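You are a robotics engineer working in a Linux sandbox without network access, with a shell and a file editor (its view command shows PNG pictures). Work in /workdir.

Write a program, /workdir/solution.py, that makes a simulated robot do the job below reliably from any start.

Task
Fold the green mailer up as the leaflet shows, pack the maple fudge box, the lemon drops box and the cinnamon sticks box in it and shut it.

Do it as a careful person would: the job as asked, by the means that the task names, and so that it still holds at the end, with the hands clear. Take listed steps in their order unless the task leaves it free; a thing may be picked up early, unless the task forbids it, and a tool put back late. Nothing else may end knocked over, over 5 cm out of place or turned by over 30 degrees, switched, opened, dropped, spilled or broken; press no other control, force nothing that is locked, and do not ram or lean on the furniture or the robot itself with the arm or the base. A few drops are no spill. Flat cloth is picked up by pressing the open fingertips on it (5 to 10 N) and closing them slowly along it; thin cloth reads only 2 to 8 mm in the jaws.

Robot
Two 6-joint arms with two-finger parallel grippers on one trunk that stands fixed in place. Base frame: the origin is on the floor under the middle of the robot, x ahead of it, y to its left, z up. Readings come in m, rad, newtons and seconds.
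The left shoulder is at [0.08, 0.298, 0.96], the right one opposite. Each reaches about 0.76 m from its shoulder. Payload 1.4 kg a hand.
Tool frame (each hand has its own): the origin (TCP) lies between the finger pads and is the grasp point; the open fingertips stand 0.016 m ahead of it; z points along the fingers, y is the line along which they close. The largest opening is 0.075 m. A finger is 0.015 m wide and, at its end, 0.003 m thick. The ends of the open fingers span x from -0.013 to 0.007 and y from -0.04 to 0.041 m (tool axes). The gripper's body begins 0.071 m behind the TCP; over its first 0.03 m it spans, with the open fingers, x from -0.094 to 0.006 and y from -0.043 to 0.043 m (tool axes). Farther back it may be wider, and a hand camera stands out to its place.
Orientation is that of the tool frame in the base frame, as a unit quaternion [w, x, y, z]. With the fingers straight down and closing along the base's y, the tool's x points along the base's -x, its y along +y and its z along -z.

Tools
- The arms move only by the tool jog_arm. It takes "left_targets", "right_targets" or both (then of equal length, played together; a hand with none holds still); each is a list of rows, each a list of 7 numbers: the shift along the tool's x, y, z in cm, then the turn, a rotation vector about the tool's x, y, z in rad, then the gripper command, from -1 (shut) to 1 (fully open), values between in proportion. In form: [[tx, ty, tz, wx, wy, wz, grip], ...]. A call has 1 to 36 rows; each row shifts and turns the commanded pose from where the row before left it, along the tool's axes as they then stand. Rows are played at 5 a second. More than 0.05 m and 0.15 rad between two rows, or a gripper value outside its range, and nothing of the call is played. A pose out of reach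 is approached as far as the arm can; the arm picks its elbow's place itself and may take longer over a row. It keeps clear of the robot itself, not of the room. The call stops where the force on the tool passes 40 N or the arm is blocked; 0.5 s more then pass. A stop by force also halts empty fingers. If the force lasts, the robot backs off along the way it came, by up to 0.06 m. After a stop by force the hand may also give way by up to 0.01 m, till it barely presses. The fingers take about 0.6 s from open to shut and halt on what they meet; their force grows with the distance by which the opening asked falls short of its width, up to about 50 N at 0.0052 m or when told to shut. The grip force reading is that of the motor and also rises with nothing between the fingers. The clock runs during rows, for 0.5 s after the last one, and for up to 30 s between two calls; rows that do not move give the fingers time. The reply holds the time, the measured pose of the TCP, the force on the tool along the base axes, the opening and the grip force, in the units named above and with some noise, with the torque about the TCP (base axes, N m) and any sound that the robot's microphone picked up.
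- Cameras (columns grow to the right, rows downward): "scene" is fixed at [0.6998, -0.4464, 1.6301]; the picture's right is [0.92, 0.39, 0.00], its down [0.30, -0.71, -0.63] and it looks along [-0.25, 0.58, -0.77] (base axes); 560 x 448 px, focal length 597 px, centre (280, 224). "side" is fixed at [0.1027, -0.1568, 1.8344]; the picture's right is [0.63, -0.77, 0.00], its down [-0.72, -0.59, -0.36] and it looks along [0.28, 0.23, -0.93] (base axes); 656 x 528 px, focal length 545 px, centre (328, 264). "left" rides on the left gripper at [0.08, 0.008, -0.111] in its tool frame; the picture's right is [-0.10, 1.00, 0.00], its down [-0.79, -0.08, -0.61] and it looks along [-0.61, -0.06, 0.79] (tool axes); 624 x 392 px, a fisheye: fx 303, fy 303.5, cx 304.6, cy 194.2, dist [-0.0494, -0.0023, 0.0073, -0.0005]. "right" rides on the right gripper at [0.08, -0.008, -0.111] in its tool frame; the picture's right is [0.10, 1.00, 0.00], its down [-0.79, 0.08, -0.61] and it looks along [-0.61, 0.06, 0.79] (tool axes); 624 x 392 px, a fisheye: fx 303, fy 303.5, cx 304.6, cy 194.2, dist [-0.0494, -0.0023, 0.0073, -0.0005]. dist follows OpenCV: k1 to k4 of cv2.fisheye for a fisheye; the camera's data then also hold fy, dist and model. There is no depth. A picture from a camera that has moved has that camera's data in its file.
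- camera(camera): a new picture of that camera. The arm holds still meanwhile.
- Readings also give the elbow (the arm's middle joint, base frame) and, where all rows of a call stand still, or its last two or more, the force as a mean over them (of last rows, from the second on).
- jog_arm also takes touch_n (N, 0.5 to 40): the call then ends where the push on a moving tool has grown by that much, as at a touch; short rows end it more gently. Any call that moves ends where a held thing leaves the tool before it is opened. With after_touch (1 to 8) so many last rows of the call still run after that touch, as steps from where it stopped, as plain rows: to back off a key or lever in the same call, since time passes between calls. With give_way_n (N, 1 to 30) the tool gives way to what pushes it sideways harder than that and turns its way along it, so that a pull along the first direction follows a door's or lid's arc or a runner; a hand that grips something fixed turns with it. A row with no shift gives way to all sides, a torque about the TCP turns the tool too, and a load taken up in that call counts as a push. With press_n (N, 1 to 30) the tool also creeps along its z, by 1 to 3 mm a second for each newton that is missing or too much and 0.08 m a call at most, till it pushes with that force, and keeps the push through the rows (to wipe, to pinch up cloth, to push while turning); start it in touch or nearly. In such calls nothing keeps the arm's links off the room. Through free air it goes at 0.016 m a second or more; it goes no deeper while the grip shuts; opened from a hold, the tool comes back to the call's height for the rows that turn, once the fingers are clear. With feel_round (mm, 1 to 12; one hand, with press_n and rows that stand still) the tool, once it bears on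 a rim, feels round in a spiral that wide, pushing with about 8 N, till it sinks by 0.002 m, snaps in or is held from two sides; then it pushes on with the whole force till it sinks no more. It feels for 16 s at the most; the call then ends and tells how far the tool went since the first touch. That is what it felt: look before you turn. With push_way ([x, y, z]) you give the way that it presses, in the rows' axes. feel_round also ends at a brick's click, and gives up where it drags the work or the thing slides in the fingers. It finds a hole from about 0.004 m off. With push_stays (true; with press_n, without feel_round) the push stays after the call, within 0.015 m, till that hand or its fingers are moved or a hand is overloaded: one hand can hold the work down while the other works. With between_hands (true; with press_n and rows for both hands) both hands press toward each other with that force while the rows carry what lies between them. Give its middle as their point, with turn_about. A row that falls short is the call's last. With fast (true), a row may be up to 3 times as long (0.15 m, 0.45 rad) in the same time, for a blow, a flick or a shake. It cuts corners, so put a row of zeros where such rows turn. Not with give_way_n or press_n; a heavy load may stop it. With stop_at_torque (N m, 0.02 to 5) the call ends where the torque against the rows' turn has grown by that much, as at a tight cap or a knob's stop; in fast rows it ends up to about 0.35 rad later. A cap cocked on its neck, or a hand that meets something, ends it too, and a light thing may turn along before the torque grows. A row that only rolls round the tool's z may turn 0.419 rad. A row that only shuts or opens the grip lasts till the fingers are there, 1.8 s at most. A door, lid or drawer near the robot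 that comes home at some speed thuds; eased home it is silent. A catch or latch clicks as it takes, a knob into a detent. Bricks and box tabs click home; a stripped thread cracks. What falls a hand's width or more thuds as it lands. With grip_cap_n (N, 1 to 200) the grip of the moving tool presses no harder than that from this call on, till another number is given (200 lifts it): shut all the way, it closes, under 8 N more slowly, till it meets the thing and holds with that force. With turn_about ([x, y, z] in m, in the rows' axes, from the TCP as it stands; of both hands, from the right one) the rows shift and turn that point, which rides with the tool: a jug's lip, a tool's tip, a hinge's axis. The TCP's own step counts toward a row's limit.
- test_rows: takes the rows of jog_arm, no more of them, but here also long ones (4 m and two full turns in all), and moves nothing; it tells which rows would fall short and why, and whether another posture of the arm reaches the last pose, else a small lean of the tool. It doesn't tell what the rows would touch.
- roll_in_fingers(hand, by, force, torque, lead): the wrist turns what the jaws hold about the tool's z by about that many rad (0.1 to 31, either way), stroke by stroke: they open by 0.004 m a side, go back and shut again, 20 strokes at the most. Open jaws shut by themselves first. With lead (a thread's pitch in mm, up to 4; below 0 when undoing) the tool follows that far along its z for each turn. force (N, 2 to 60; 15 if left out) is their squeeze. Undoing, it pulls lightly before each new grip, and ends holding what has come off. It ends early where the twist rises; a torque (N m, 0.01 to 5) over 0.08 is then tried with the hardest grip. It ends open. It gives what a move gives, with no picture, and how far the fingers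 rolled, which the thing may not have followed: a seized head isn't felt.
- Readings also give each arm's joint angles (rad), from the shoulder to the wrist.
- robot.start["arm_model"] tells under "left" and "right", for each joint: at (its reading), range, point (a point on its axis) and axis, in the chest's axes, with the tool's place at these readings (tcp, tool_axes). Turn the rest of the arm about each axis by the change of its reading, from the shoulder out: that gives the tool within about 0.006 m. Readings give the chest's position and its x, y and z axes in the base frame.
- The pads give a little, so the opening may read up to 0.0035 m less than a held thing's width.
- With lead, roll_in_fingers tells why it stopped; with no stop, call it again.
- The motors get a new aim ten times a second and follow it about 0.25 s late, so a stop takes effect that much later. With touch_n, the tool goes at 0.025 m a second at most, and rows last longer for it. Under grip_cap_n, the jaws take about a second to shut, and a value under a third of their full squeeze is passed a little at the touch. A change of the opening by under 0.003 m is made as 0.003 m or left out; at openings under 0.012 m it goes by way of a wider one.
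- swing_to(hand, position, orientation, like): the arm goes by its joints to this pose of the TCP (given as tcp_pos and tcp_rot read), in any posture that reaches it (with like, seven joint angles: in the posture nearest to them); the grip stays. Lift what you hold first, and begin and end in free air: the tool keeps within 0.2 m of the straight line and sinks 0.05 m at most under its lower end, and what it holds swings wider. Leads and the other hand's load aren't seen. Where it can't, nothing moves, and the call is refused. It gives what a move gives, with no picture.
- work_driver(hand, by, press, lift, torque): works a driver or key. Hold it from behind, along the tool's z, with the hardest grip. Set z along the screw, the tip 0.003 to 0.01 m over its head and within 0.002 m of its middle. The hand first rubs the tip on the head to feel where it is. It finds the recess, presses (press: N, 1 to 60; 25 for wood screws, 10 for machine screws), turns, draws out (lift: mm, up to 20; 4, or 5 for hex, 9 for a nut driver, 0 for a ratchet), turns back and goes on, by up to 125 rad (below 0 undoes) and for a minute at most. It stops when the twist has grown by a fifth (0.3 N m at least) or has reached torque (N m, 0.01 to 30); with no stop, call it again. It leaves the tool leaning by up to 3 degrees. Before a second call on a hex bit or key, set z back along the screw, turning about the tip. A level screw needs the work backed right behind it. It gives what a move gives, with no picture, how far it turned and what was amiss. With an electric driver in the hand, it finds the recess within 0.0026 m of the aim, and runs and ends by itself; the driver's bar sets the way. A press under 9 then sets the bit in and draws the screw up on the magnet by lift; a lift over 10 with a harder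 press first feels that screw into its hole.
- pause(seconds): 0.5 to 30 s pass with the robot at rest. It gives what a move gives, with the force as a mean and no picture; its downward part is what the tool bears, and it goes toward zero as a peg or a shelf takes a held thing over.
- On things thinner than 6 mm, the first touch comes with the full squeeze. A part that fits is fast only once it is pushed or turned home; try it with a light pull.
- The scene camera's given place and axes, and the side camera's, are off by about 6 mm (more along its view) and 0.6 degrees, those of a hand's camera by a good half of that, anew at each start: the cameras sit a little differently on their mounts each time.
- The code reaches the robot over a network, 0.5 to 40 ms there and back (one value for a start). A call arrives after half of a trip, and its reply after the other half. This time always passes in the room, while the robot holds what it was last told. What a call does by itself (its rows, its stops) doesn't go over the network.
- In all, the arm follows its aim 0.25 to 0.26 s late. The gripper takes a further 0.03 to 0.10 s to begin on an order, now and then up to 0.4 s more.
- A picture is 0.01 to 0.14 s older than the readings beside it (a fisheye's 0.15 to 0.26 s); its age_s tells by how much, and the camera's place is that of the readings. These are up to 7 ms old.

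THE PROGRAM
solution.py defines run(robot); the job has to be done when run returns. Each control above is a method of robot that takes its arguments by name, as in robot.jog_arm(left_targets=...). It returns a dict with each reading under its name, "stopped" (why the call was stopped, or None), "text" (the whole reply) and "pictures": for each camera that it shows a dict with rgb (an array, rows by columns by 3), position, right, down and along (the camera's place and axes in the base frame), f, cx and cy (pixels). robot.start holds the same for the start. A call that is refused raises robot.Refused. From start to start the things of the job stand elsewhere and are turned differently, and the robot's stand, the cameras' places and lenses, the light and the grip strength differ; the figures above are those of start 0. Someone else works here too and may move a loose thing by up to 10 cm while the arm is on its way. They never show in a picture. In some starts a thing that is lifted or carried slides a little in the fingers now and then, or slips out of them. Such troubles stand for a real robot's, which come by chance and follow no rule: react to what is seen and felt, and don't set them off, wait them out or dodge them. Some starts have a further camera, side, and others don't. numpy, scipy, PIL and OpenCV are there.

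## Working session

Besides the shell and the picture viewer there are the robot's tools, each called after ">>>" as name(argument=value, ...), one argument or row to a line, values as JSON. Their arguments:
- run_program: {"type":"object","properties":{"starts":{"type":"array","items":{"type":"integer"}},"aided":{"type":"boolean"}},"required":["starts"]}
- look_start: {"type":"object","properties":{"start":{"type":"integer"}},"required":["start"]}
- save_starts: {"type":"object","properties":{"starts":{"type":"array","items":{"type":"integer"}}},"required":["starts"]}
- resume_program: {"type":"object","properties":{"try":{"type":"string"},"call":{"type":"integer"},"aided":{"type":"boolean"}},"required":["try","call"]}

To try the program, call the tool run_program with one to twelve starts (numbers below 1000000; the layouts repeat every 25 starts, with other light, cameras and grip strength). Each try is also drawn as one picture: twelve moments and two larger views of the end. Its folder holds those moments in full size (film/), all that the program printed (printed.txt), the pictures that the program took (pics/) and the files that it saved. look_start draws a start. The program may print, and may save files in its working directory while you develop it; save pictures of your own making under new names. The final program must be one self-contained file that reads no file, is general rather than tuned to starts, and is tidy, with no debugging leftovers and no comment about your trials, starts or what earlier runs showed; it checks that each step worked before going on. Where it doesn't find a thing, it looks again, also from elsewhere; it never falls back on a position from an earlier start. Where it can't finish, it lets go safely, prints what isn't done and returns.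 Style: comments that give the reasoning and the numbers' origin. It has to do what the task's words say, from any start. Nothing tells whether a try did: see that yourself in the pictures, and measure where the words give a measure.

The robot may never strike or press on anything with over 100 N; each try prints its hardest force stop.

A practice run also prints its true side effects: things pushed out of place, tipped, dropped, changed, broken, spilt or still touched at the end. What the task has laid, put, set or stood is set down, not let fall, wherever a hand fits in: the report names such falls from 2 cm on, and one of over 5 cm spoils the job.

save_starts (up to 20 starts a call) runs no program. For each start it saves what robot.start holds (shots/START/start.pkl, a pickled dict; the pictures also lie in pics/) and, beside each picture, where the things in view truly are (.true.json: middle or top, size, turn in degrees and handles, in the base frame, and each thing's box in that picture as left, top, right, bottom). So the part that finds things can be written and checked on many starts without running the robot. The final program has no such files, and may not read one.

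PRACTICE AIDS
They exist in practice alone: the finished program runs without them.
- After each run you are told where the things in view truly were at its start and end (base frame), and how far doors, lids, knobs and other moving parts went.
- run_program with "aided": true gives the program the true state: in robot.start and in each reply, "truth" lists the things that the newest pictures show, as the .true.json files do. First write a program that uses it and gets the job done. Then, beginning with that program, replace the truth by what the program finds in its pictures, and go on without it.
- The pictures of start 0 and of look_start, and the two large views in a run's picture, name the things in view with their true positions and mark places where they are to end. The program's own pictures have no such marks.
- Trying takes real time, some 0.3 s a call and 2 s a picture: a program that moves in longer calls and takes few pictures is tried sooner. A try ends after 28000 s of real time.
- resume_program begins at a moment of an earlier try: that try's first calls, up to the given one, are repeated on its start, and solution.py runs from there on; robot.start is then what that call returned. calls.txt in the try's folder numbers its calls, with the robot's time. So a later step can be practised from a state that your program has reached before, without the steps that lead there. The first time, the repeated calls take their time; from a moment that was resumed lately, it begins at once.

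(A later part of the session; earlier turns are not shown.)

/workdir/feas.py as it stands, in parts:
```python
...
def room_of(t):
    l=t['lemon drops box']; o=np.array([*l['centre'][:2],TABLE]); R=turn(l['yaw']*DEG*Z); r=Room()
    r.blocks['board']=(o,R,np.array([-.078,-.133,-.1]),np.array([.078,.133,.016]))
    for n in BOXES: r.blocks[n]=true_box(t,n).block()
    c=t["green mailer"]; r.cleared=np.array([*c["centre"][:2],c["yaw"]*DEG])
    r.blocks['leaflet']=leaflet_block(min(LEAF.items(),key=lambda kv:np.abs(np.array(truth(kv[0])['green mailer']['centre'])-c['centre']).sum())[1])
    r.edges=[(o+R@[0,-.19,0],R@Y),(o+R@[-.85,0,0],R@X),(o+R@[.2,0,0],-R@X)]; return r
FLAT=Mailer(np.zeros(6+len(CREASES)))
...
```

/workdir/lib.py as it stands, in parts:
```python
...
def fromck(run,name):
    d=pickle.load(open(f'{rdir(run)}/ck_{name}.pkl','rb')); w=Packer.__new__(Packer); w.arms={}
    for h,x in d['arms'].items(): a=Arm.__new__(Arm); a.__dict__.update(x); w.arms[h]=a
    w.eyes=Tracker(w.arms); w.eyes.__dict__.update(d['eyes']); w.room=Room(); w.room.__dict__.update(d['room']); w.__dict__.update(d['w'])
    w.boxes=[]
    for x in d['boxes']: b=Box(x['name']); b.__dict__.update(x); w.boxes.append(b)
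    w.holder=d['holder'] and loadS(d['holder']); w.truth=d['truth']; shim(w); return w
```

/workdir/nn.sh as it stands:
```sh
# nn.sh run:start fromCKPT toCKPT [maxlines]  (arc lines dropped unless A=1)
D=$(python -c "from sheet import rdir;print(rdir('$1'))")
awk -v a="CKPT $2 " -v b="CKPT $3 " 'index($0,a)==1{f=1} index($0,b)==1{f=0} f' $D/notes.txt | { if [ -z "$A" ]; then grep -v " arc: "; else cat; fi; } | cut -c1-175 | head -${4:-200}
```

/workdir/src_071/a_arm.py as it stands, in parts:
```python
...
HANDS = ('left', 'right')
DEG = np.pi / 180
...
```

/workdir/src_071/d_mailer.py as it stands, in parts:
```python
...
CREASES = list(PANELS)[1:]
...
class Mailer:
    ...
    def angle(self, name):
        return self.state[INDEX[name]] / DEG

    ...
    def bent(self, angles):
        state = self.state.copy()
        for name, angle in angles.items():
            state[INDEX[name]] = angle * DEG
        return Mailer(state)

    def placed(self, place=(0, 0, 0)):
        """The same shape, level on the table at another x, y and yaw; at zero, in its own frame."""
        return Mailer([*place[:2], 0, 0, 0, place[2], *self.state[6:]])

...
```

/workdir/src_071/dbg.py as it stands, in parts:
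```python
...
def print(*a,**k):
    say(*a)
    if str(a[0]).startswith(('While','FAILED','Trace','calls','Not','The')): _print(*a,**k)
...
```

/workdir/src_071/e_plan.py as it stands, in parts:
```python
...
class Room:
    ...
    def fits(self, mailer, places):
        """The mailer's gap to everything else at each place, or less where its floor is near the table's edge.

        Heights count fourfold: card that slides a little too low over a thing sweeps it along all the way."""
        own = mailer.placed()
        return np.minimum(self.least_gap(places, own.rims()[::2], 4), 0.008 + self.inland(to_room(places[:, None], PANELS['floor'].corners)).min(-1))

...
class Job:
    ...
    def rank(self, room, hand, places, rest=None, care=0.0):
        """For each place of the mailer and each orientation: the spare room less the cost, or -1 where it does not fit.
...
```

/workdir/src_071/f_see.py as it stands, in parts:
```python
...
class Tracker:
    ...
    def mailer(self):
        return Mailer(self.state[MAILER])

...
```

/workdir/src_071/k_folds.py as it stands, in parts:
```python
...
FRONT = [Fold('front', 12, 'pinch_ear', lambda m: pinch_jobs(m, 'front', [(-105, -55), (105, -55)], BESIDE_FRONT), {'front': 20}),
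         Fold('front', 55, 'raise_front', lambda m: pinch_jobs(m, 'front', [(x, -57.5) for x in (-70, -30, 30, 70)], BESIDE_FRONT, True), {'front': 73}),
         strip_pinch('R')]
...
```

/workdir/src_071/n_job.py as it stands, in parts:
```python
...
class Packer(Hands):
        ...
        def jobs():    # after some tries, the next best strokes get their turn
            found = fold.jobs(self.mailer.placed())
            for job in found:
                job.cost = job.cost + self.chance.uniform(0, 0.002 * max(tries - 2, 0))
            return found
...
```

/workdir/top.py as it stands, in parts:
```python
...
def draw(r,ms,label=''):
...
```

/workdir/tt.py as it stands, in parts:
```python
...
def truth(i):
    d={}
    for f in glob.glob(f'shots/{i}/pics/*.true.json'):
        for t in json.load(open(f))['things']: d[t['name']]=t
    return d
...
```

```bash
cd /workdir && sh nn.sh 66:50 B2 C0 | cut -c1-200; grep -h "KEY.*heard" runs/07[01]_*/notes.txt | sort | awk '{$2=""; print}' | sort | uniq -c; grep -n "clicks" src/b_move.py; cat src/b_move.py | sed -n 95,179p
```

```text
CKPT B2 call 694 clock 945.4 wall 1047
--- outer R roll_strip right 3
   look 697 right 1  [0 2 2] [-11 -2 0] 
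table -0.0007
  KEY 752 heard click, click
  752 shut: off [-1 -1 -1] w 8.7 F [6 -4 2] innerR=100 moved [0 10 -1]
  762 down27 clicks 0 g 21.2: off [0 -4 -15] w 9.1 F [4 -3 19] Ft [10 -7 -11] topR=83 innerR=97 moved [0 10 -1]
  766 shut: off [-2 3 0] w 8.7 F [-1 4 0] Ft [10 -9 -1]  moved [-1 10 -1]
  776 down27 clicks 0 g 25.1: off [0 -3 -10] w 9.1 F [7 -8 28] Ft [6 -4 -18]  moved [-1 10 -1]
  780 shut: off [-2 3 3] w 8.9 F [4 -1 4]  moved [-2 10 -1]
  790 down27 clicks 0 g 22.6: off [-1 -2 -12] w 9.1 F [2 -3 24] Ft [6 -4 -14] topL=84 innerL=97 topR=85 innerR=96 moved [-2 10 -1]
   797 see0 297/377 ['outer R 90'] [-11 -3 1] innerL:97>101 innerR:95>101 | 
CKPT Br call 797 clock 1052.3 wall 1192
CKPT C call 800 clock 1056.4 wall 1195
relocate [('left', 0.36, 0.111, -12)]
   look 804 left 1  [2 2 1] [-11 -3 1] innerL:96>101 innerR:95>101
  809 hold: off [0 0 -2] w 2.3 F [2 -2 7]  moved [-1 12 -1]
  810 slid: off [-1 -2 -1] w 2.3 F [-5 4 2]  moved [123 22 66]
   817 see0 585/659 [] [-10 -2 0] innerL:96>101 innerR:95>101 | 
     32 KEY  heard click, click
107:        self.robot, self.reply, self.clicks, self.stopped = robot, robot.start, 0, None
116:        self.clicks += str(self.reply.get('heard')).count('click')

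    def line(self, p=None, R=None, opening=None, force=NO_FORCE, step=0.03, least=1, start=None, evenly=False):
        """Waypoints along a straight line, with the force changing evenly."""
        p0, R0, open0, f0 = start or (*self.wanted, self.opening, self.force)
        poses = between((p0, R0), (p0 if p is None else p, R0 if R is None else R), step, 0.1, least)
        opening = open0 if opening is None else opening
        shares = np.arange(1, len(poses) + 1) / len(poses)
        return [(*pose, open0 + (opening - open0) * (k if evenly else 1), f0 + (force - f0) * k) for k, pose in zip(shares, poses)]


class Body:
    def __init__(self, robot):
        self.robot, self.reply, self.clicks, self.stopped = robot, robot.start, 0, None
        self.arms, self.called = {hand: Arm(hand, robot.start) for hand in HANDS}, time.monotonic()

    def call(self, control, **arguments):
        try:
            self.reply = getattr(self.robot, control)(**arguments)
        except self.robot.Refused as reason:
            raise Failed(f'{control} was refused ({reason})') from reason
        self.called = time.monotonic()
        self.clicks += str(self.reply.get('heard')).count('click')
        for arm in self.arms.values():
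            arm.read(self.reply)
        return self.reply

    def wait(self, seconds):
        self.call('pause', seconds=seconds)

    def keep_in_touch(self):
        """The robot is not left without a call for long while the program thinks."""
        if time.monotonic() - self.called > 20:
            self.wait(0.5)

    def play(self, paths, **options):
        """Plays waypoints of one or both hands; the shorter list waits at its end."""
        n, self.stopped = max(map(len, paths.values())), None
        rows = {hand: [] for hand in paths}
        for k in range(n):
            new = {hand: self.arms[hand].rows(*path[min(k, len(path) - 1)]) for hand, path in paths.items()}
            for hand, r in new.items():
                rows[hand] += r + [[0.0] * 6 + r[-1][6:]] * (max(map(len, new.values())) - len(r))
        for k in range(0, max(map(len, rows.values())), 36):
            self.call('jog_arm', **{hand + '_targets': r[k:k + 36] for hand, r in rows.items()}, **options)
            for hand in paths:
                self.arms[hand].lost |= any(key.startswith(hand + ' hand out of reach') for key in self.reply)
            self.played(paths)    #D
            if self.reply['stopped']:
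                reason = self.reply['stopped']
                self.resume([hand for hand in HANDS if hand not in paths])
                self.stopped = reason
                return False
            if any(self.arms[hand].lost for hand in paths):
                for hand in paths:
                    if self.arms[hand].lost:
                        self.recover(hand)
                return False
        return True

    def resume(self, resting):
        """A stop takes the push off both arms; a resting hand that held the mailer down presses again."""
        pushes = {hand: (*arm.wanted, arm.opening, arm.force) for hand, arm in self.arms.items() if hand in resting and arm.force.any()}
        for arm in self.arms.values():
            arm.restart()
        for hand, push in pushes.items():
            any(self.move(hand, *push, least=3) for _ in range(3))

    def recover(self, hand):
        """Makes the commanded pose a known one again, by swinging to where the tool is."""
        arm = self.arms[hand]
        try:
            self.call('swing_to', hand=hand, position=self.reply[hand + '_tcp_pos'], orientation=self.reply[hand + '_tcp_rot'],
                      like=self.reply[hand + '_joint angles'])
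        except Failed as trouble:
            print('refused', trouble)    #D
            return    # the arm stays marked, and is tried again before its next way
        arm.restart()
        arm.lost = False

    def move(self, hand, p=None, R=None, opening=None, force=NO_FORCE, step=0.03, least=1, **options):
        return self.play({hand: self.arms[hand].line(p, R, opening, np.asarray(force, float), step, least)}, **options)

    def picture(self, camera):
        self.called = time.monotonic()
        return self.robot.camera(camera=camera)['pictures'][camera]
```

```bash
cd /workdir && cat src/f_things.py | sed -n 60,125p; cat feas.py; cat t6.py; cat t52.py; cat lib.py
```

```text
    paper = [[x, 0, z] for x in (-200, -70, 65, 200) for z in (48, 134, 217)] + [[x, 0, 275] for x in (-137, -3, 133)]
    model = contrast(*(np.array(points) / 1000 @ LEAFLET_LEAN.T + TABLE * Z for points in (drawings, paper)))
    images = [np.where(view.green > 0.08, 1 - view.covered(mailer), -1.0 * (np.abs(view.tint) < 0.13)) for view in views]
    return search(views, images, *model, mailer.place, 0.55, 0.015, np.arange(-180, 180, 6) * DEG)


BOARD = (0.15, 0.26, 0.016)    # that the boxes lie on
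ON_BOARD = TABLE + BOARD[2]


def find_board(views, near):
    """It is lighter than the table."""
    images = [np.clip(4 * np.log((view.light + 10) / 135), -1.5, 1.5) for view in views]
    rim, out = outline(*BOARD[:2], ON_BOARD)
    return search(views, images, *contrast(rim - 0.006 * out, rim + 0.008 * out), near, 0.13, 0.006, np.arange(0, 180, 4) * DEG)


def find_table_edges(views, mailer, yaw, width=1.05):
    """The table's front, left and right edge, each as a point and the way onto the table."""
    images = [view.like(0.25 + 0.17j, 0.15) for view in views]    # its dark wood
    right, back, _ = turn(yaw * Z).T

    def sharpness(feet, way, along, first, last):
        lines = feet[:, None] + np.linspace(first, last, 50)[:, None] * along
        return sum(np.mean(view.values(image, lines + 0.008 * way) - view.values(image, lines - 0.008 * way), 1) / 2 for view, image in zip(views, images))
    depths = ((mailer.rims() - mailer.origin) @ back).min() - np.arange(0, 0.12, 0.003)
    scores = sharpness(mailer.origin + depths[:, None] * back, back, right, -0.3, 0.4)
    depth = depths[scores.argmax() if scores.max() > 0.25 else 0]    # where no edge shows, the table may end right at the blank
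    middles = mailer.origin + np.arange(-0.28, 0.28, 0.003)[:, None] * right
    middle = middles[np.argmax(sum(sharpness(middles - width / 2 * way, way, back, depth, depth + 0.55) for way in (right, -right)))]
    return [(mailer.origin + depth * back, back), *((middle - (width / 2 - 0.02) * way, way) for way in (right, -right))]


def box_image(view, box):
    """The boxes' colours are fuller than any wood's (0.65 against 0.4), and their hues tell them apart."""
    full = (view.tint.real + view.tint.imag - 0.54) / 0.13
    return np.minimum(full, 5 - np.abs(np.angle(view.tint) / DEG - box.hue) / 4).clip(-1, 1)


def find_box(views, box, near, reach, bottoms, room=None):
    """By its colour, which must end at its outline; the floor beside the table may be as orange as a box. Gives score and place."""
    images = [cv2.morphologyEx(box_image(view, box), cv2.MORPH_CLOSE, np.ones((5, 5))) for view in views]    # closes the lettering
    inside = np.array(list(itertools.product(np.linspace(-0.9, 0.9, 11), np.linspace(-0.8, 0.8, 5), [0]))) * box.half
    model, weights = contrast(inside, outline(box.length + 0.018, box.width + 0.018, 0)[0])
    return max((search(views, images, model + (z + 0.7 * BOX_HEIGHT) * Z, weights, near, reach, 0.006, np.arange(0, 180, 8) * DEG, room)
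                for z in bottoms), key=lambda found: found[0])


def fit_box(view, box, place):
    """Moves the outlines of the box's faces onto the edge of its colour. Gives the contrast there, and the place.

    At a low angle, the window's glare turns the top white; the sides that show then keep their colour."""
    image, eye = box_image(view, box), (view.eye - np.r_[place[:2], box.bottom]) @ axes_of(place)
    faces = [(BOX_HEIGHT * Z, np.eye(3), box.length, box.width)]
    for way, length in ((X, box.width), (-X, box.width), (Y, box.length), (-Y, box.length)):
        if (eye - way * box.half) @ way > 0.015:
            faces.append((way * box.half + BOX_HEIGHT / 2 * Z, np.array([np.cross(Z, way), Z, way]), length, BOX_HEIGHT))
    rim, out = np.hstack([np.array(outline(*size, 0, 0.003)) @ axes + [[middle], [0 * Z]] for middle, axes, *size in faces])
    moves, best = np.array(list(itertools.product(range(-3, 4), range(-3, 4), range(-2, 3)))) * [1, 1, 10], 0
    for gap in (0.005, 0.003, 0.0015):
        places = place + gap * moves
        inner, outer = (view.sample(image, view.project(to_room(places[:, None], rim + s * gap * out + box.bottom * Z))) for s in (-1, 1))
        scores = (view.shows(to_room(places[:, None], rim + box.bottom * Z)) * np.maximum(inner - outer, 0)).sum(1) * 0.003 / (box.length + box.width) / 4
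        place = places[np.argmax(scores - 0.002 * np.abs(moves / [1, 1, 5]).sum(1))]
        best = max(best, scores.max())
    return best, place
from lib import *
import sys,time
LEAF=pickle.load(open('leaf.pkl','rb'))
def room_of(t):
    l=t['lemon drops box']; o=np.array([*l['centre'][:2],TABLE]); R=turn(l['yaw']*DEG*Z); r=Room()
    r.blocks['board']=(o,R,np.array([-.078,-.133,-.1]),np.array([.078,.133,.016]))
    for n in BOXES: r.blocks[n]=true_box(t,n).block()
    c=t["green mailer"]; r.cleared=np.array([*c["centre"][:2],c["yaw"]*DEG])
    r.blocks['leaflet']=leaflet_block(min(LEAF.items(),key=lambda kv:np.abs(np.array(truth(kv[0])['green mailer']['centre'])-c['centre']).sum())[1])
    r.edges=[(o+R@[0,-.19,0],R@Y),(o+R@[-.85,0,0],R@X),(o+R@[.2,0,0],-R@X)]; return r
FLAT=Mailer(np.zeros(6+len(CREASES)))
def grid(i,m=FLAT):
    t=truth(i); r=room_of(t); c=t['green mailer']; p0=np.array([*c['centre'][:2],c['yaw']*DEG])
    P=np.array([p0+[x,y,a*DEG] for x in np.arange(-.18,.19,.03) for y in np.arange(-.18,.19,.03) for a in range(-75,76,15)])
    return r,p0,P[(r.fits(m,P)>0)|(np.abs(P-p0).sum(1)<1e-6)]
def cost(P,p0): return np.hypot(*(P-p0)[:,:2].T)+0.15*np.abs((P-p0)[:,2])
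def sc(r,jobs,P,hands=HANDS): return np.max([j.rank(r,h,P).max(1,initial=-1) for j in jobs for h in hands],0)
TRAYM=FLAT.bent({'front':89,'back':89,'lid':-38,**{f'{p} {s}':a for p,a in(('front ear',89.5),('back ear',89.5),('outer',90),('top',79),('inner',101)) for s in 'LR'}})
from feas import *
import os
def pl(p): return f'({p[0]:.2f},{p[1]:.2f},{p[2]/DEG:.0f})'
def reloc(r,m,search,things,g=GRAZE[0]):
    legs=plan_slide(r,m,search,things,g)
    if legs is None: return None,''
    if not legs: return m,''
    p=legs[-1][1][-1]; g=r.fits(m,np.vstack([l[1] for l in legs])).min()
    return m.placed(p),pl(p)+''.join('+'.join(s.hand[0].upper() for s in l[0])+',' for l in legs)+f'g{g*1000:.0f}'
def room_for(r,m,folds):
    for g,n in itertools.product(GRAZE,sorted({len(folds),min(len(folds),5),min(len(folds),3),1})[::-1]):
        q,s=reloc(r,m,folding_places,folds[:n],g)
        if q: return q,s+(f'n{n}' if n<len(folds) else '')+' '
    return m,'FAIL '
for i in map(int,sys.argv[1:]):
    t=truth(i); r=room_of(t); m=FLAT.placed(r.cleared); out=[pl(m.place)]
    boxes=[true_box(t,n) for n in BOXES]
    for name,folds in (('F',FRONT),('A',WALLS),('B',RIGHT_SIDE),('C',None),('D',LID)):
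        t0=time.time()
        if name not in os.environ.get('PH','FABCD'): continue
        if folds:
            m,s=room_for(r,m,folds)
            for k,f in enumerate(folds):
                for _ in range(2):
                    sh=m.placed(); q,a,b=best_pair(r,f.jobs(sh),f.holds and f.holds(sh),m.place,f.hands)
                    if a or _: break
                    m,x=room_for(r,m,folds[k:]); s+=' '+x
                s+=(a.hand[0]+f'{q*1000:.0f}' if a else '?'); m=m.bent(f.result)
        else:
            q,s=reloc(r,m,packing_places,boxes); m=q or m
            for lv,b in enumerate(boxes):
                x=Transfer(m,b,lv).plan(r,m); s+=(x[0].hand[0]+f'{x[0].score*1000:.0f}'+('' if x[2] else '*')) if x else '?'; r=r.without(b.name)
        out.append(f'{name} {s} {time.time()-t0:.0f}s')
    print(i,' | '.join(out),flush=True)
from top import *
w=fromck(sys.argv[1],sys.argv[2]); r,m=w.room,w.mailer; print((m.place*[1,1,1/DEG]).round(3),{n:round(m.angle(n)) for n in CREASES if abs(m.angle(n))>3})
jobs=[j for j in handle_jobs(m.placed()) if len(j.kept)]; ims=[]; F=WALLS[int(sys.argv[3]):]
W=Ways(r,m,jobs,True,0.04); P,c=W.ends(2); print({round(y/DEG):int((P[:,2]==y).sum()) for y in np.unique(P[:,2])},r.fits(m,m.place[None]))
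for n in (3,1):
  for q in itertools.islice(folding_places(r,m,W,F[:n]),1):
    way=W.to(q); g=r.fits(m,way); k=g.argmin(); mm=m.placed(way[k]); print(n,(q*[1,1,1/DEG]).round(2),(g*1000).round(),(way[k]*[1,1,1/DEG]).round(2))
    print('   ',{n:round(1000*box_gap(mm.rims(),b[2],b[3],b[0],b[1],4).min()) for n,b in r.blocks.items()},round(1000*box_gap(mm.rims(),*PLATE,steep=4).min()))
    print('   ',(np.max([j.rank(r,h,way).max(1) for j in jobs for h in HANDS],0)*1000).clip(-9).round())
    ims.append(draw(r,[m,mm,m.placed(q)],str(n)))
ims.append(draw(r,[m]))
cv2.imwrite('v/s.png',np.hstack(ims[:3])[...,::-1])
import glob as _g
for _f in sorted(_g.glob('/workdir/src/[a-w]_*.py'))+['/workdir/src/dbg.py']: exec(compile(open(_f).read(),_f,'exec'))
from tt import truth,start
from sheet import load,sheet,rdir
def overlay(view,M,k=2):
    im=cv2.resize(view.data['rgb'],None,fx=k,fy=k,interpolation=cv2.INTER_CUBIC); e=Edges(view,M)
    o,fd=e.find(view,np.full(len(e.far),3.0))
    for u,f,g in zip(e.pixels,e.kind,fd): cv2.circle(im,(int((u[0]+.5)*k),int((u[1]+.5)*k)),2 if g else 3,[(255,0,255),(255,255,0),(0,255,255)][f] if g else (255,0,0),-1)
    return im
_JI=Job.__init__
def _ji(self,steps,options,tips,*a,**k):
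    self.all=(options,np.broadcast_to(tips,(len(options),3))); _JI(self,steps,options,tips,*a,**k)
Job.__init__=_ji
def why(job,n=3):
    O,T=job.all; S=np.array([hand_room(*s.pose(O,T),s.opening,s.mailer,s.touch) for s in job.steps]); print('best per step',(S.max(1)*1000).round(0))
    for k in np.argsort(-S.min(0))[:n]:
        print(' z',O[k][:,2].round(2),'x',O[k][:,0].round(2),(S[:,k]*1000).round(0))
        s=job.steps[S[:,k].argmin()]; p,R=s.pose(O[k],T[k]); c=p+HAND_BALLS[:,:3]@R.T; f=finger_points(p,R,s.opening)
        out={}
        for nme in PANELS:
            a=(s.mailer.gap(c,[nme])-HAND_BALLS[:,3]); b=min(s.mailer.gap(f,[nme]).min(),finger_gap((s.mailer.rims([nme])-p)@R,s.opening).min())
            if a.min()<0.008: out[nme+' ball%d'%a.argmin()]=round(a.min()*1000)
            if b<0.004: out[nme]=round(b*1000)
        print('   ',out,'table',round((f[:,2].min()-TABLE)*1000),round(((c[:,2]-HAND_BALLS[:,3]).min()-TABLE)*1000))
def reach(job,r,hand,P,n=2,rest=None):
    "per step: joint room (rad) and clearance (mm) of the best options"
    Q=np.array([inverse(hand,*to_room(P,p,R)) for p,R in job.poses]); J=joint_room(Q)
    C=np.array([r.clearance(hand,q,s.opening,rest,s.mailer,P) for q,s in zip(Q,job.steps)])
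    for k in np.argsort(-C.min(0))[:n]:
        i=C[:,k].argmin(); print(hand,'z',job.options[k][:,2].round(2),'x',job.options[k][:,0].round(2),(C[:,k]*1000).round(0),'q',Q[i,k].round(2))
print=_print

def fromck(run,name):
    d=pickle.load(open(f'{rdir(run)}/ck_{name}.pkl','rb')); w=Packer.__new__(Packer); w.arms={}
    for h,x in d['arms'].items(): a=Arm.__new__(Arm); a.__dict__.update(x); w.arms[h]=a
    w.eyes=Tracker(w.arms); w.eyes.__dict__.update(d['eyes']); w.room=Room(); w.room.__dict__.update(d['room']); w.__dict__.update(d['w'])
    w.boxes=[]
    for x in d['boxes']: b=Box(x['name']); b.__dict__.update(x); w.boxes.append(b)
    w.holder=d['holder'] and loadS(d['holder']); w.truth=d['truth']; shim(w); return w
```

```bash
cd /workdir && cat src/i_pack.py src/j_shut.py src/c_shape.py
```

```text
# ----------------------------------------------------------------- packing
# The three boxes, in the task's order (length, width, m). They only fit as a stack.
BOXES = {'maple fudge': (0.115, 0.052, 47), 'lemon drops': (0.100, 0.054, 80), 'cinnamon sticks': (0.108, 0.045, 7)}
BOX_HEIGHT = 0.016
STACK_AT = np.array([0, -0.002, 0])    # a little to the front, so that the hand clears the lid
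GRIP_HEIGHT = 0.006    # of the fingertips over a box's underside; any lower, and the hand meets the mailer's walls
TABLE_FRICTION, DRAG_PRESS = 0.45, 7    # card on the table, measured by dragging; a lighter press (N) is lost in the joints' friction


def box_grips():
    """Grips across a box's width, as orientations, tool points (the middle of its underside) and costs."""
    options, along = family(Y, range(-60, 61, 5), [0]), np.array([0, -12, 12, -22, 22, -32, 32]) / 1000
    options, along = np.repeat(options, len(along), 0), np.tile(along, len(options))
    lowest = finger_points(0 * options[:, 0], options, 0)[..., 2].min(-1)
    tcp = along[:, None] * X + (GRIP_HEIGHT - lowest)[:, None] * Z
    return options, -np.einsum('nji,nj->ni', options, tcp), 0.1 * np.abs(along) + 0.00004 * from_upright(options)


GRIPS = box_grips()


class Box:
    def __init__(self, name):
        self.name, (self.length, self.width, self.hue) = name, BOXES[name]
        self.place, self.bottom, self.packed = None, None, False
        self.half = np.array([self.length, self.width, 0]) / 2
        self.points = np.array([self.half * [x, y, 0] + z * Z for x in (-1, -0.5, 0, 0.5, 1) for y in (-1, 1) for z in (0, BOX_HEIGHT)])

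    def block(self):
        return np.r_[self.place[:2], self.bottom], axes_of(self.place), -self.half, self.half + BOX_HEIGHT * Z


def set_job(bottom):
    """Taking a box from a level top, or putting it there."""
    low = Step(bottom * Z, FULL_OPEN, None, ('table',))
    return Job([low.but(point=low.point + 0.05 * Z), low], *GRIPS)


def stack_job(m, box, level):
    low = Step(STACK_AT + (TABLE + CARD + level * BOX_HEIGHT) * Z, box.width + 0.006 + 0.004 * level, m, ('front', 'back', 'floor', 'table'))
    return Job([low.but(point=STACK_AT + (TABLE + 0.095) * Z), low.but(point=STACK_AT + (TABLE + 0.06) * Z), low], *GRIPS)


def plan_freeing(room, mailer, box):
    """A box that no grip can get at may be drawn clear under pressing fingertips: gives that stroke and the shifts along its way."""
    around, options = room.with_mailer(mailer).without(box.name), family(X, range(-30, 31, 10), [0])
    top = Step((box.bottom + BOX_HEIGHT) * Z, 0.04, None, force=-DRAG_PRESS * Z)
    press = Job([top.but(point=top.point + 0.06 * Z, force=0 * Z), top], options, SHUT_TIP + lowest_corner(options), 0.00005 * from_upright(options))
    shifts = 0.015 * np.array(list(itertools.product(range(-5, 6), range(-5, 6), [0])))
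    ways = box.place + shifts[:, None] * np.linspace(0, 1, 9)[:, None]
    gap = (around.without('board') if box.bottom > TABLE else around).gap(to_room(ways[..., None, :], box.points + box.bottom * Z)).min(-1)
    origin, axes, low, high = room.blocks['board']
    middles = ways[:, -1] * [1, 1, 0] + TABLE * Z
    borne = (high - np.abs((middles - origin) @ axes))[:, :2].min(1) if box.bottom > TABLE else room.inland(middles)
    rank = np.max([set_job(box.bottom).rank(around, hand, ways[:, -1]).max(1) for hand in HANDS], 0)
    gain = rank + np.minimum(gap[:, -1], 0.028) - 0.1 * np.linalg.norm(shifts, axis=1)    # the open jaws reach 0.022 m beyond a box
    stay = len(shifts) // 2
    good = (gain > gain[stay] + 0.005) & (gap.min(1) > min(gap[stay, 0] - 0.001, 0.005)) & (borne > min(0.03, borne[stay] - 0.001))
    for way in ways[good][np.argsort(-gain[good])]:
        for hand in HANDS:
            score = press.rank(around, hand, way).min(0)
            if score.max() > -1:
                return Stroke(press, hand, score.argmax(), score.max(), box.place), way - box.place
    return None


def grip_stroke(job, hand, grip, score, place):
    return Stroke(job, hand, np.flatnonzero(job.kept == grip)[0], score, place)


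class Transfer:
    """A box's way into the mailer: in one grip if that suits both ends, else by a spot on the table where such a grip can take it again."""

    def __init__(self, mailer, box, level):
        self.box, self.ends = box, np.array([box.place, box.place + np.pi * Z])
        self.fetch, self.stack, self.table = set_job(box.bottom), stack_job(mailer.placed(), box, level), set_job(TABLE)

    def price(self, room, mailer):
        """Ranks the grips at both ends, and gives what speaks against this place of the mailer."""
        self.around = room.with_mailer(mailer).without(self.box.name)
        self.fetching = {hand: offered_ranks(self.fetch, self.around, hand, self.ends) for hand in HANDS}
        self.stacking = {hand: offered_ranks(self.stack, room.without(self.box.name), hand, mailer.place) for hand in HANDS}
        self.direct = max((both.max(), hand, *np.unravel_index(both.argmax(), both.shape))
                          for hand in HANDS for both in [np.minimum(self.fetching[hand], self.stacking[hand])])
        fetch, stack = (max(ranks.max() for ranks in by_hand.values()) for by_hand in (self.fetching, self.stacking))
        return ROOMY - max(self.direct[0], min(fetch, stack) - 0.006 if stack > 0 else -1)

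    def plan(self, room, mailer):
        """The strokes that take the box and put it down, and whether it is then packed."""
        if self.price(room, mailer) > 1:
            return None
        score, hand, end, grip = self.direct
        if score > -0.002:
            return grip_stroke(self.fetch, hand, grip, score, self.ends[end]), grip_stroke(self.stack, hand, grip, score, mailer.place), True
        enough = min(0.001, max(ranks.max() for ranks in self.fetching.values()) - 0.002)
        for spot in self.around.free_spots(self.box):
            if min(np.linalg.norm(spot[:2] - base[:2]) for base in BASE.values()) > 0.5:    # the reach of an upright hand
                continue
            both = np.array([spot, spot + np.pi * Z])
            there = {hand: offered_ranks(self.table, self.around, hand, both) for hand in HANDS}
            if max(np.minimum(there[hand], self.stacking[hand]).max() for hand in HANDS) < 0:
                continue
            for hand in HANDS:
                scores = np.minimum(self.fetching[hand][:, None], there[hand])
                if scores.max() > enough:
                    end, way, grip = np.unravel_index(scores.argmax(), scores.shape)
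                    return (grip_stroke(self.fetch, hand, grip, scores.max(), self.ends[end]),
                            grip_stroke(self.table, hand, grip, scores.max(), both[way]), False)
        return None


# ---------------------------------------------------------------- shutting
def tuck_jobs(m, peak, lean=-62):
    """The jaws take the tuck flap by its edge and fold it; the lid goes back meanwhile, which spares the wrist."""
    jobs, now = [], m.angle('lid')
    for across, first in itertools.product((-75, -60, -45, -30, 30, 45, 60, 75), (10, 35)):
        x, y = np.sign(across) * min(1.5 * abs(across), 30 + abs(across) / 2, 62), np.interp(abs(across), [0, 60, 90], [287, 282, 272])

        def at(a, lid, opening=CARD):
            return gripping(m.bent({'tuck': a, 'lid': lid}), 'tuck', x, y, opening)
        start, end = at(first, now, 0.06).but(point=m.on('tuck', x, y), mailer=m), at(kept(peak), -kept(-lean), 0.06)
        arc = [at(a, np.interp(a, [first, peak], [now, lean])) for a in np.linspace(first, peak, 7)]
        steps = [start.but(back=0.045, touch=()), start, start.but(opening=CARD, shut=True), *arc,
                 at((peak + kept(peak)) / 2, (lean - kept(-lean)) / 2), end.but(opening=CARD, shut=True), end, end.but(back=0.045)]
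        options = np.array([tool_axes(turn(-across * DEG * Z) @ -Y, way * Z) for way in (1, -1)])
        jobs.append(Job(steps, options, 0 * Z, 0.00005 * first))
    return jobs


def wing_jobs(m, side, peak):
    """The side of a finger ploughs a wing in by its edge, where the lever is longest; the hand turns along, and the lid gives way to and fro."""
    s, name, lid = SIDES[side], 'wing ' + side, m.angle('lid')
    options = np.array([hand_axes([-np.sin(inward * DEG), np.cos(inward * DEG), -np.tan(pitch * DEG)], Z, s) @ turn(roll * DEG * Z)
                        for inward in (54, 62, 70) for pitch in (28, 38, 48) for roll in range(0, 360, 20)])
    options = options[(s * options[:, 0, 0] < 0.35) & (s * (turn(-s * 55 * DEG * Z) @ options)[:, 0, 0] < 0.2)]    # a finger's sloping back would catch on the edge

    def at(a, gives=None):
        turned, yields = (np.interp(a, (0, 20, 55, 85, 110, 160), values) for values in ((0, 0, 35, 55, 55, 55), (0, 14, 12, 3, -5, -12)))
        return pushing(m.bent({name: a, 'lid': lid + (yields if gives is None else gives)}), name, s * 144, 186, swing=turn(-s * turned * DEG * Z))
    now, rest = m.angle(name), kept(peak)
    arc = [at(a) for a in np.linspace(now, peak, 2 + int((peak - now) / 20))]
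    start, end = at(now - 12).but(mailer=m, aside=s * 0.01 * X, touch=()), at(rest, -4).but(aside=s * 0.018 * X, touch=())
    steps = [start.but(back=0.03, aside=s * 0.025 * X), start, *arc, at((peak + rest) / 2, -8), at(rest, -4), end, end.but(back=0.045)]
    return [Job(steps, options, SHUT_TIP - 0.028 * Z, 0.003 * options[:, 2, 2] ** 2 + 0.002 * np.abs(options[:, 1, 2]))]


def front_wall_jobs(m):
    """A wall that still leans out may be bent upright by the grip, which keeps the hand off the trunk."""
    options, jobs, now = family(Z, range(-50, 51, 10), [0], Y), [], m.angle('front')
    for x, bend in itertools.product((-50, 50), {0, max(0, 92 - now) * (now < 82)}):
        down = gripping(m.bent({'front': now + bend}), 'front', x, -114, force=-6 * Z)
        around = down.but(opening=0.03 + 0.0016 * bend, force=0 * Z, shut=False, mailer=m)
        jobs.append(Job([around.but(point=down.point + 0.055 * down.mailer.way('front'), touch=()), around, down], options, 0 * Z,
                        0.003 * np.abs(options[:, 0, 2]) + 0.0002 * bend))
    return jobs


def side_wall_jobs(m):
    return [job for side in SIDES if m.angle('outer ' + side) > 80 for job in wall_jobs(m, side)]


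def handle_jobs(m):
    """The flat blank is dragged under pressing fingertips; a raised wall is a handle."""
    if m.flat():
        return press_jobs(m, [(0, 0), (-130, 0), (130, 0), (0, 92), (0, 190), (200, 0), (-200, 0)])
    return side_wall_jobs(m) + front_wall_jobs(m)


def tucked(m):
    """From 58 degrees on, the tuck flap is behind the front wall and holds the lid."""
    return m.angle('lid') > 58 and m.angle('tuck') > 80


def shut_jobs(m):
    """The front finger of the open hand draws the lid forward by the tuck and folds that in; the rear finger then presses the lid down.

    Early on, the tuck would spring out of the thumb notch, so the jaws let it go in small steps while the lid is kept down."""
    options, lid, tuck = family(Y, range(-30, 31, 10), [0]), m.angle('lid'), m.angle('tuck')

    def at(lid, tuck, squeeze=0.0, opening=None, press=0.0):
        bent, swing = m.bent({'lid': lid, 'tuck': tuck}), turn(np.interp(lid, (-38, 35, 70, 90), (5, 12, 21, 12)) * DEG * X)
        front, rear = bent.on('tuck', 0, np.interp(lid, (48, 58, 70), (279, 275, 267)), -1.5), bent.on('lid', 0, 200, -1.5)
        if opening is None:
            across = (rear - front) @ bent.face('lid') / (swing @ Y @ bent.face('lid'))
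            return Step(front, FULL_OPEN + squeeze * (across - FULL_OPEN), bent, ('tuck', 'lid', 'front'), swing=swing, force=-press * Z)
        return Step(rear - opening * swing @ Y, opening, bent, ('tuck', 'lid', 'front'), swing=swing)
    down = [at(a, b, opening=mm / 1000) for a, b, mm in ((72, 108, 48), (73, 104, 52), (74, 102, 56), (75, 100, 60), (77, 98, 65),
                                                         (80, 96, 70), (85, 93, 75), (90, 90, 75))]
    down.append(down[-1].but(aside=-0.009 * Z, mailer=None))    # card and arm give; the lid is to come to its stop
    if tucked(m):
        start = at(min(lid, 85) - 10, tuck, opening=FULL_OPEN).but(mailer=m, touch=())
        arc = [at(a, 90, opening=FULL_OPEN) for a in np.linspace(min(lid, 85), 90, 3)] + down[-1:]
    else:
        first = np.clip(lid, 5, 35)    # a lid that has been down before stands farther forward
        start = at(lid, tuck - 18).but(mailer=m, touch=())
        arc = [at(a, b, squeeze, press=press) for a, b, squeeze, press in (
            (lid, tuck, 0, 0), ((lid + first) / 2, (tuck + 88) / 2, 0, 0), (first, 88, 0, 0), ((first + 35) / 2, 98, 0.5, 0),
            (35, 110, 1, 1), (48, 114, 1, 3), (58, 114, 1, 4), (70, 112, 1, 4), (71, 112, 1, 2), (72, 112, 1, 0))] + down
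    steps = [start.but(back=0.04), start, *arc, down[-2].but(back=0.06)]
    return [Job(steps, options, finger_tips(options, -Y) + lowest_corner(options), 0.00005 * from_upright(options))]


# ------------------------------------------------------- the robot's shape
# Measured on pictures that one hand took of the other (mm, tool axes). A finger is a
# fin: at each depth behind its tip it has a thickness and reaches that far to -x.
TIP = 0.016
FIN = np.array([[0, 2.5, -5], [5, 4, -9], [10, 5, -13], [20, 8, -23], [30, 11, -33], [40, 14, -43],
                [50, 17.5, -54], [60, 21, -70], [70, 25, -94], [85, 25, -94]])
FINGER = np.array([[x, y, 16 - depth] for depth, thick, back in FIN
                   for x in np.linspace(6, back, 2 + int(depth // 18)) for y in (0, thick)]) / 1000
FINGER_EDGES = np.array([[x, y, 16 - depth] for depth in np.arange(0, 70, 2.5)
                         for x in (6, np.interp(depth, FIN[:, 0], FIN[:, 2]))
                         for y in (0, np.interp(depth, FIN[:, 0], FIN[:, 1]))]) / 1000
RAIL = np.array([[-96, -58, -71], [9, 58, -55]]) / 1000    # the plate and racks that the fingers run on
RAIL_POINTS = np.array([[x, y, z] for x in np.linspace(*RAIL[:, 0], 4) for y in np.linspace(*RAIL[:, 1], 5) for z in RAIL[:, 2]])
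HAND_BALLS = np.array([[x, y, -84, 16] for x in (-8, -44, -80) for y in (-30, 0, 30)]
                      + [[-44, 0, z, 32] for z in (-115, -145, -175, -200)] + [[-78, 0, -118, 22]]
                      + [[15, 0, -100, 9], [35, 0, -103, 9], [55, 0, -105, 9], [84, 0, -114, 21]]) / 1000


def finger_points(p, R, opening):
    both = np.vstack([(FINGER + opening / 2 * Y) * [1, side, 1] for side in (1, -1)])
    return p[..., None, :] + both @ np.swapaxes(R, -1, -2)


def hand_corners(p, R, opening):
    """Enough points of the fingers and their rail to keep them off large things."""
    half = np.array([[x, y, 16 - depth] for depth, y, back in FIN[[0, 2, 3, 4]] for x in (6, back)] + [[-62, 19, -39]]) / 1000 + opening / 2 * Y
    half = np.vstack([half, np.array([[x, 58, z] for x in (9, -43, -96) for z in (-55, -71)]) / 1000])
    return p[..., None, :] + np.vstack([half, half * [1, -1, 1]]) @ np.swapaxes(R, -1, -2)


def arm_balls(hand, q):
    """Balls that cover the hand's body, the wrist motors and the two long links."""
    p, R, at, axes = forward(hand, q)
    shoulder, elbow, wrist, roll = (at[..., i, :] for i in range(1, 5))
    across, hinge = axes[..., 3, :], axes[..., 4, :]
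    balls = [(roll + 0.045 * hinge, 0.034), (roll + 0.072 * hinge, 0.036), (wrist + 0.05 * hinge, 0.036),
             (wrist + 0.012 * across, 0.038), (wrist - 0.012 * across, 0.038)]
    balls += [(elbow + k * (wrist - elbow), r) for k, r in ((0, 0.05), (0.2, 0.055), (0.4, 0.045), (0.6, 0.04), (0.8, 0.038))]
    balls += [(shoulder + k * (elbow - shoulder), 0.042) for k in (0.4, 0.7)]
    centres = np.concatenate([p[..., None, :] + HAND_BALLS[:, :3] @ np.swapaxes(R, -1, -2),
                              np.stack([c for c, _ in balls], -2)], -2)
    return centres, np.r_[HAND_BALLS[:, 3], [r for _, r in balls]]


def box_gap(points, low, high, origin=0 * Z, axes=np.eye(3), steep=1.0):
    """Signed distance from points to a box; heights count so many times."""
    d = np.abs(axes.T @ points.reshape(-1, 3).T - (origin @ axes + np.add(low, high) / 2)[:, None]) - np.subtract(high, low)[:, None] / 2
    d[2] *= steep
    inside = np.minimum(d.max(0), 0)
    np.maximum(d, 0, out=d)
    return (np.sqrt(np.einsum('ij,ij->j', d, d)) + inside).reshape(points.shape[:-1])
```

```bash
cd /workdir && cat top.py | head -30; sh nn.sh 71:52 survey end 60 | grep -v "rolled\|touch\|press\|felt" | cut -c1-170
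```

```text
from feas import *
def px(p): return (int(250-p[1]*420),int(400-p[0]*420))
def draw(r,ms,label=''):
    im=np.full((420,470,3),255,np.uint8)
    for lo,hi in TRUNK: cv2.rectangle(im,px(lo),px(hi),(120,120,120),1)
    for o,R,lo,hi in r.blocks.values():
        pts=np.array([px(o+R@np.array(c)) for c in itertools.product(*zip(lo,hi))]); cv2.polylines(im,[cv2.convexHull(pts)],True,(200,100,0),1)
    for p,w in r.edges: a=np.cross(w,Z); cv2.line(im,px(p-2*a),px(p+2*a),(150,80,40),1)
    for m,c in zip(ms,[(0,150,0),(255,0,0),(0,0,255),(255,0,255)]):
        for n,P in PANELS.items(): R,t=m.frames[n]; cv2.polylines(im,[np.array([px(t+R@q) for q in P.corners])],True,c,1)
    cv2.putText(im,label,(5,15),0,.5,(0,0,0)); return im
if __name__=='__main__':
    ims=[]
    for i,G in ((13,[.30,.19,-89]),(15,[.33,.22,-94]),(19,[.30,.19,-89]),(2,[.33,.15,-94]),(0,[.34,.25,-92]),(7,[.34,.2,-92])):
        r=room_of(truth(i)); m=FLAT.placed(r.cleared); ims.append(draw(r,[m,m.placed(np.array(G)*[1,1,DEG]).bent({'front':73})],str(i)))
    cv2.imwrite('v/s.png',np.vstack([np.hstack(ims[:3]),np.hstack(ims[3:])])[...,::-1])
CKPT survey call 0 clock 0.0 wall 0
survey 2.06 [np.float64(1.01), np.float64(1.24), np.float64(3.17)]
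CKPT calib call 17 clock 27.9 wall 35
   look 20 left 1  [-1 -1 -7] [-15 4 0] 
   look 23 left 1  [1 -1 -3] [-15 4 0] 
fingers left True
   look 27 right 1  [2 2 -17] [-15 5 0] 
   look 30 right 1  [1 -4 -3] [-14 6 1] 
fingers right True
CKPT F call 31 clock 61.9 wall 63
relocate [(['right', 'left'], 0.308, 0.198, 8)]
   look 34 right 1  [-3 2 -1] [-14 5 1] 
  38 hold: off [1 3 1] w 70.1 F [-1 -2 10]  moved [15 2 -1]
   look 41 left 1  [-3 -1 0] [-14 5 1] 
  45 hold: off [-3 2 1] w 69.8 F [3 -1 10]  moved [15 1 -1]
  46 slid: off [1 5 2] w 70.1 F [-12 -6 8]  moved [70 14 22]
  46 slid: off [0 7 1] w 70.1 F [-6 1 7]  moved [70 14 22]
  lag right 115 [-0.02 0.08 0.06 0.18 -0.03 0.03]
  lag left 37 [-0.04 0.04 0.04 0.03 -0.06 0.03]
Stopped: stopped in row 3 (right hand): the arm was blocked (hand on something 
  47 slid: off [0 5 3] w 70.1 F [-1 -2 4]  moved [70 14 22]
  47 slid: off [-3 6 1] w 69.8 F [-1 0 2]  moved [70 14 22]
   53 see0 387/409 [] [-15 6 0]  | 
CKPT F0 call 53 clock 96.7 wall 98
relocate [(['left'], 0.304, 0.188, -2)]
   look 57 left 1  [0 0 0] [-14 6 1] 
  63 hold: off [2 0 1] w 69.8 F [2 -2 8] Ft [3 0 0]  moved [15 -6 -1]
  64 slid: off [2 1 1] w 70.1 F [-7 2 6] Ft [3 0 0]  moved [26 -14 0]
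   69 see0 432/478 [] [-14 6 1]  | 
relocate [(['left'], 0.306, 0.188, -1)]
   look 72 left 1  [2 -1 0] [-14 6 1] 
  76 hold: off [-2 2 1] w 69.8 F [3 -2 12]  moved [14 -6 -1]
  77 slid: off [-5 3 1] w 70.1 F [-6 7 11]  moved [19 -11 0]
  78 slid: off [-1 -2 0] w 70.1 F [-6 4 9]  moved [21 -13 0]
   83 see0 435/481 [] [-15 6 1]  | 
--- front pinch_ear left 3
   look 86 left 1  [-3 0 -2] [-15 6 1] 
   look 90 left 1  [1 0 -1] [-15 6 1] 
  KEY 94 every row is in reach 
  97 shut: off [-2 0 -3] w 70.1 F [4 -3 22] Ft [3 -1 1]  moved [14 -7 0]
   108 see0 301/377 ['front 24'] [-15 6 0]  | front=24
CKPT F1 call 108 clock 174.6 wall 160
--- front raise_front left 2
   look 111 left 1  [0 -1 0] [-15 6 0] 
   look 115 left 1  [1 1 0] [-15 6 1] 
  KEY 118 every row is in reach 
  121 shut: off [-1 -4 -1] w 64.8 F [1 -2 22] front=19 moved [15 -9 -1]
```

```bash
cd /workdir && cat > t54.py <<'E'
from top import *
ims=[]
for i in (2,19,13):
    r=room_of(truth(i)); m=FLAT.placed(r.cleared); ims.append(draw(r,[m],str(i)))
w=fromck('71:52','A'); ims.append(draw(w.room,[w.mailer],'71:52 A')); print(w.mailer.place, {n:round(w.mailer.angle(n)) for n in CREASES if abs(w.mailer.angle(n))>3})
for i in (4,9):
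    r=room_of(truth(i)); m=FLAT.placed(r.cleared); ims.append(draw(r,[m],str(i)))
cv2.imwrite('v/s.png',np.vstack([np.hstack(ims[:3]),np.hstack(ims[3:])])[...,::-1])
E
OMP_NUM_THREADS=1 python t54.py; sh nn.sh 71:52 F2 end 60 | grep -v "rolled\|touch\|press\|felt" | cut -c1-170 | tail -12
```

```text
[0.3116 0.1867 -0.02187] {'front': 68, 'inner R': 24}
CKPT F2 call 143 clock 237.7 wall 213
--- inner R pinch left 6
   look 146 left 1  [0 -1 -1] [-14 6 0] 
   look 149 left 1  [0 0 0] [-14 6 0] 
  KEY 152 every row is in reach 
  155 shut: off [5 -1 -4] w 66.0 F [-4 1 22]  moved [18 -6 0]
   166 see0 464/495 ['inner R 24'] [-14 6 1]  | topR=-1 innerR=24
CKPT Fr call 166 clock 274.6 wall 241
CKPT A call 166 clock 274.6 wall 241
FAILED there is no place at which the inner L can be folded
calls 167 wall 267 cpu 27
```

View /workdir/v/s.png

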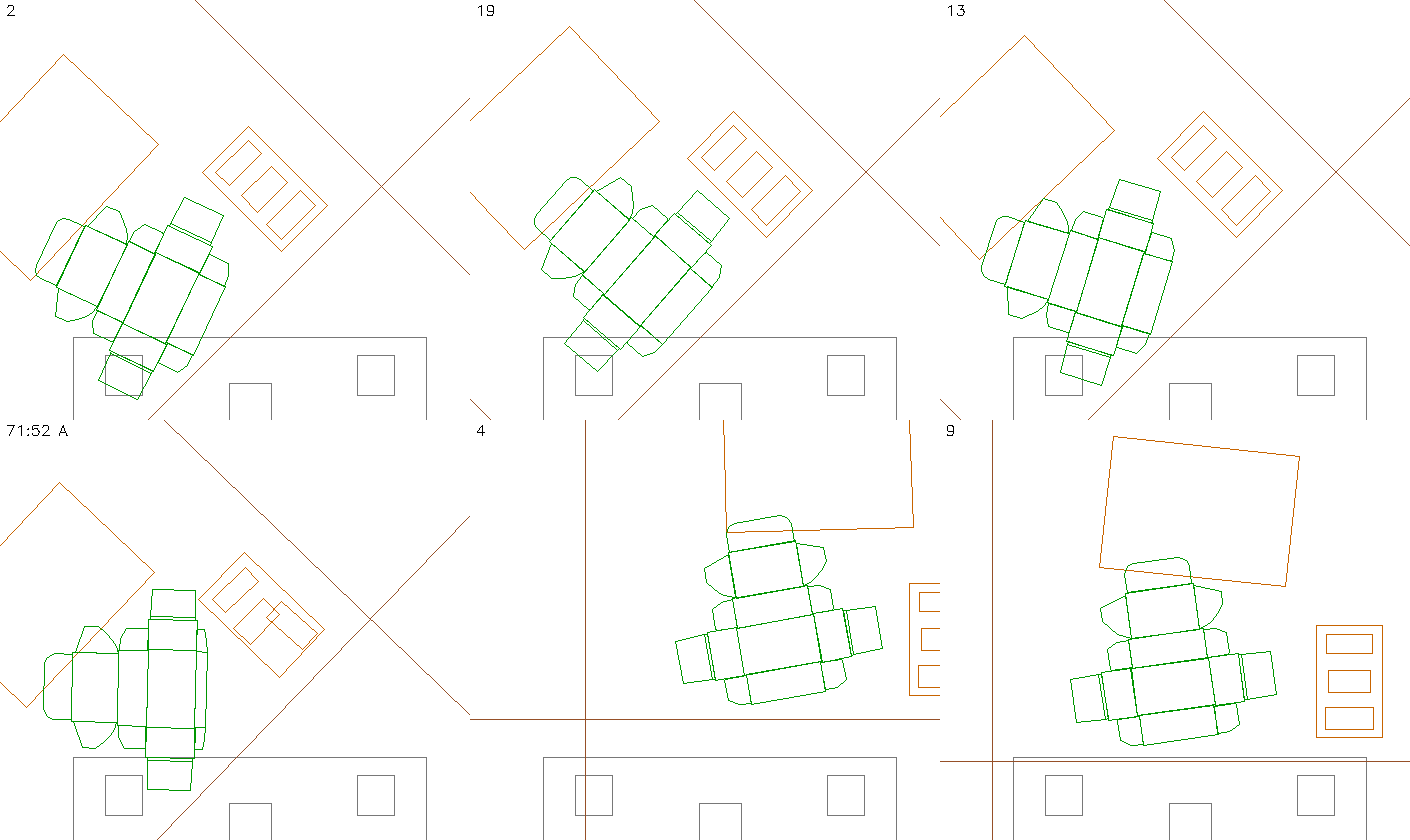

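```bash
cd /workdir && cat > t55.py <<'E'
from feas import *
i=int(sys.argv[1]); r=room_of(truth(i)); m=FLAT.placed(r.cleared); print(m.place)
P=np.array([[x,y,a*DEG] for x in np.arange(.24,.42,.01) for y in np.arange(.08,.34,.01) for a in range(-120,21,10)])
g=r.fits(FLAT,P); P,g=P[g>-0.006],g[g>-0.006]
S=[];sh=FLAT
for f in FRONT:
    S.append(np.max([np.max([j.rank(r,h,P).max(1,initial=-1) for j in f.jobs(sh)],0) for h in HANDS],0)); sh=sh.bent(f.result)
S=np.array(S); g2=r.fits(sh,P)
for a in np.unique(P[:,2]):
    k=P[:,2]==a; ok=k&(S.min(0)>-1)
    print(round(a/DEG),k.sum(),[(int((k&(s>-1)).sum())) for s in S],'all',ok.sum(),'two',(k&(S[:2].min(0)>-1)).sum(),*( [P[ok][np.minimum(S.min(0),g)[ok].argmax()].round(2),round(np.minimum(S.min(0),g)[ok].max()*1000)] if ok.any() else []),'| raised gap',round(g2[k].max()*1000),P[k][g2[k].argmax()].round(2))
E
OMP_NUM_THREADS=1 python t55.py 2
```

```text
[0.242 0.212 -0.4363]
-120 16 [0, 0, 0] all 0 two 0 | raised gap -14 [0.27 0.27 -2.09]
-110 22 [0, 0, 0] all 0 two 0 | raised gap 0 [0.27 0.27 -1.92]
-100 45 [1, 0, 4] all 0 two 0 | raised gap 12 [0.26 0.25 -1.75]
-90 51 [0, 0, 16] all 0 two 0 | raised gap 26 [0.26 0.22 -1.57]
-80 42 [0, 0, 20] all 0 two 0 | raised gap 12 [0.26 0.19 -1.4]
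-70 31 [0, 0, 13] all 0 two 0 | raised gap 2 [0.28 0.18 -1.22]
-60 17 [0, 0, 9] all 0 two 0 | raised gap -16 [0.27 0.18 -1.05]
-50 16 [0, 0, 9] all 0 two 0 | raised gap -24 [0.24 0.15 -0.87]
-40 14 [0, 0, 10] all 0 two 0 | raised gap -25 [0.24 0.16 -0.7]
-30 12 [0, 0, 9] all 0 two 0 | raised gap -22 [0.24 0.16 -0.52]
-20 20 [0, 0, 16] all 0 two 0 | raised gap -41 [0.27 0.18 -0.35]
-10 42 [0, 0, 36] all 0 two 0 | raised gap -15 [0.29 0.18 -0.17]
0 112 [22, 22, 92] all 18 two 22 [0.31 0.18 0] 2 | raised gap 15 [0.31 0.17 0]
10 186 [65, 50, 167] all 50 two 50 [0.3 0.13 0.17] 2 | raised gap 37 [0.32 0.17 0.17]
20 206 [151, 89, 124] all 58 two 89 [0.29 0.16 0.35] 2 | raised gap 57 [0.32 0.16 0.35]
```

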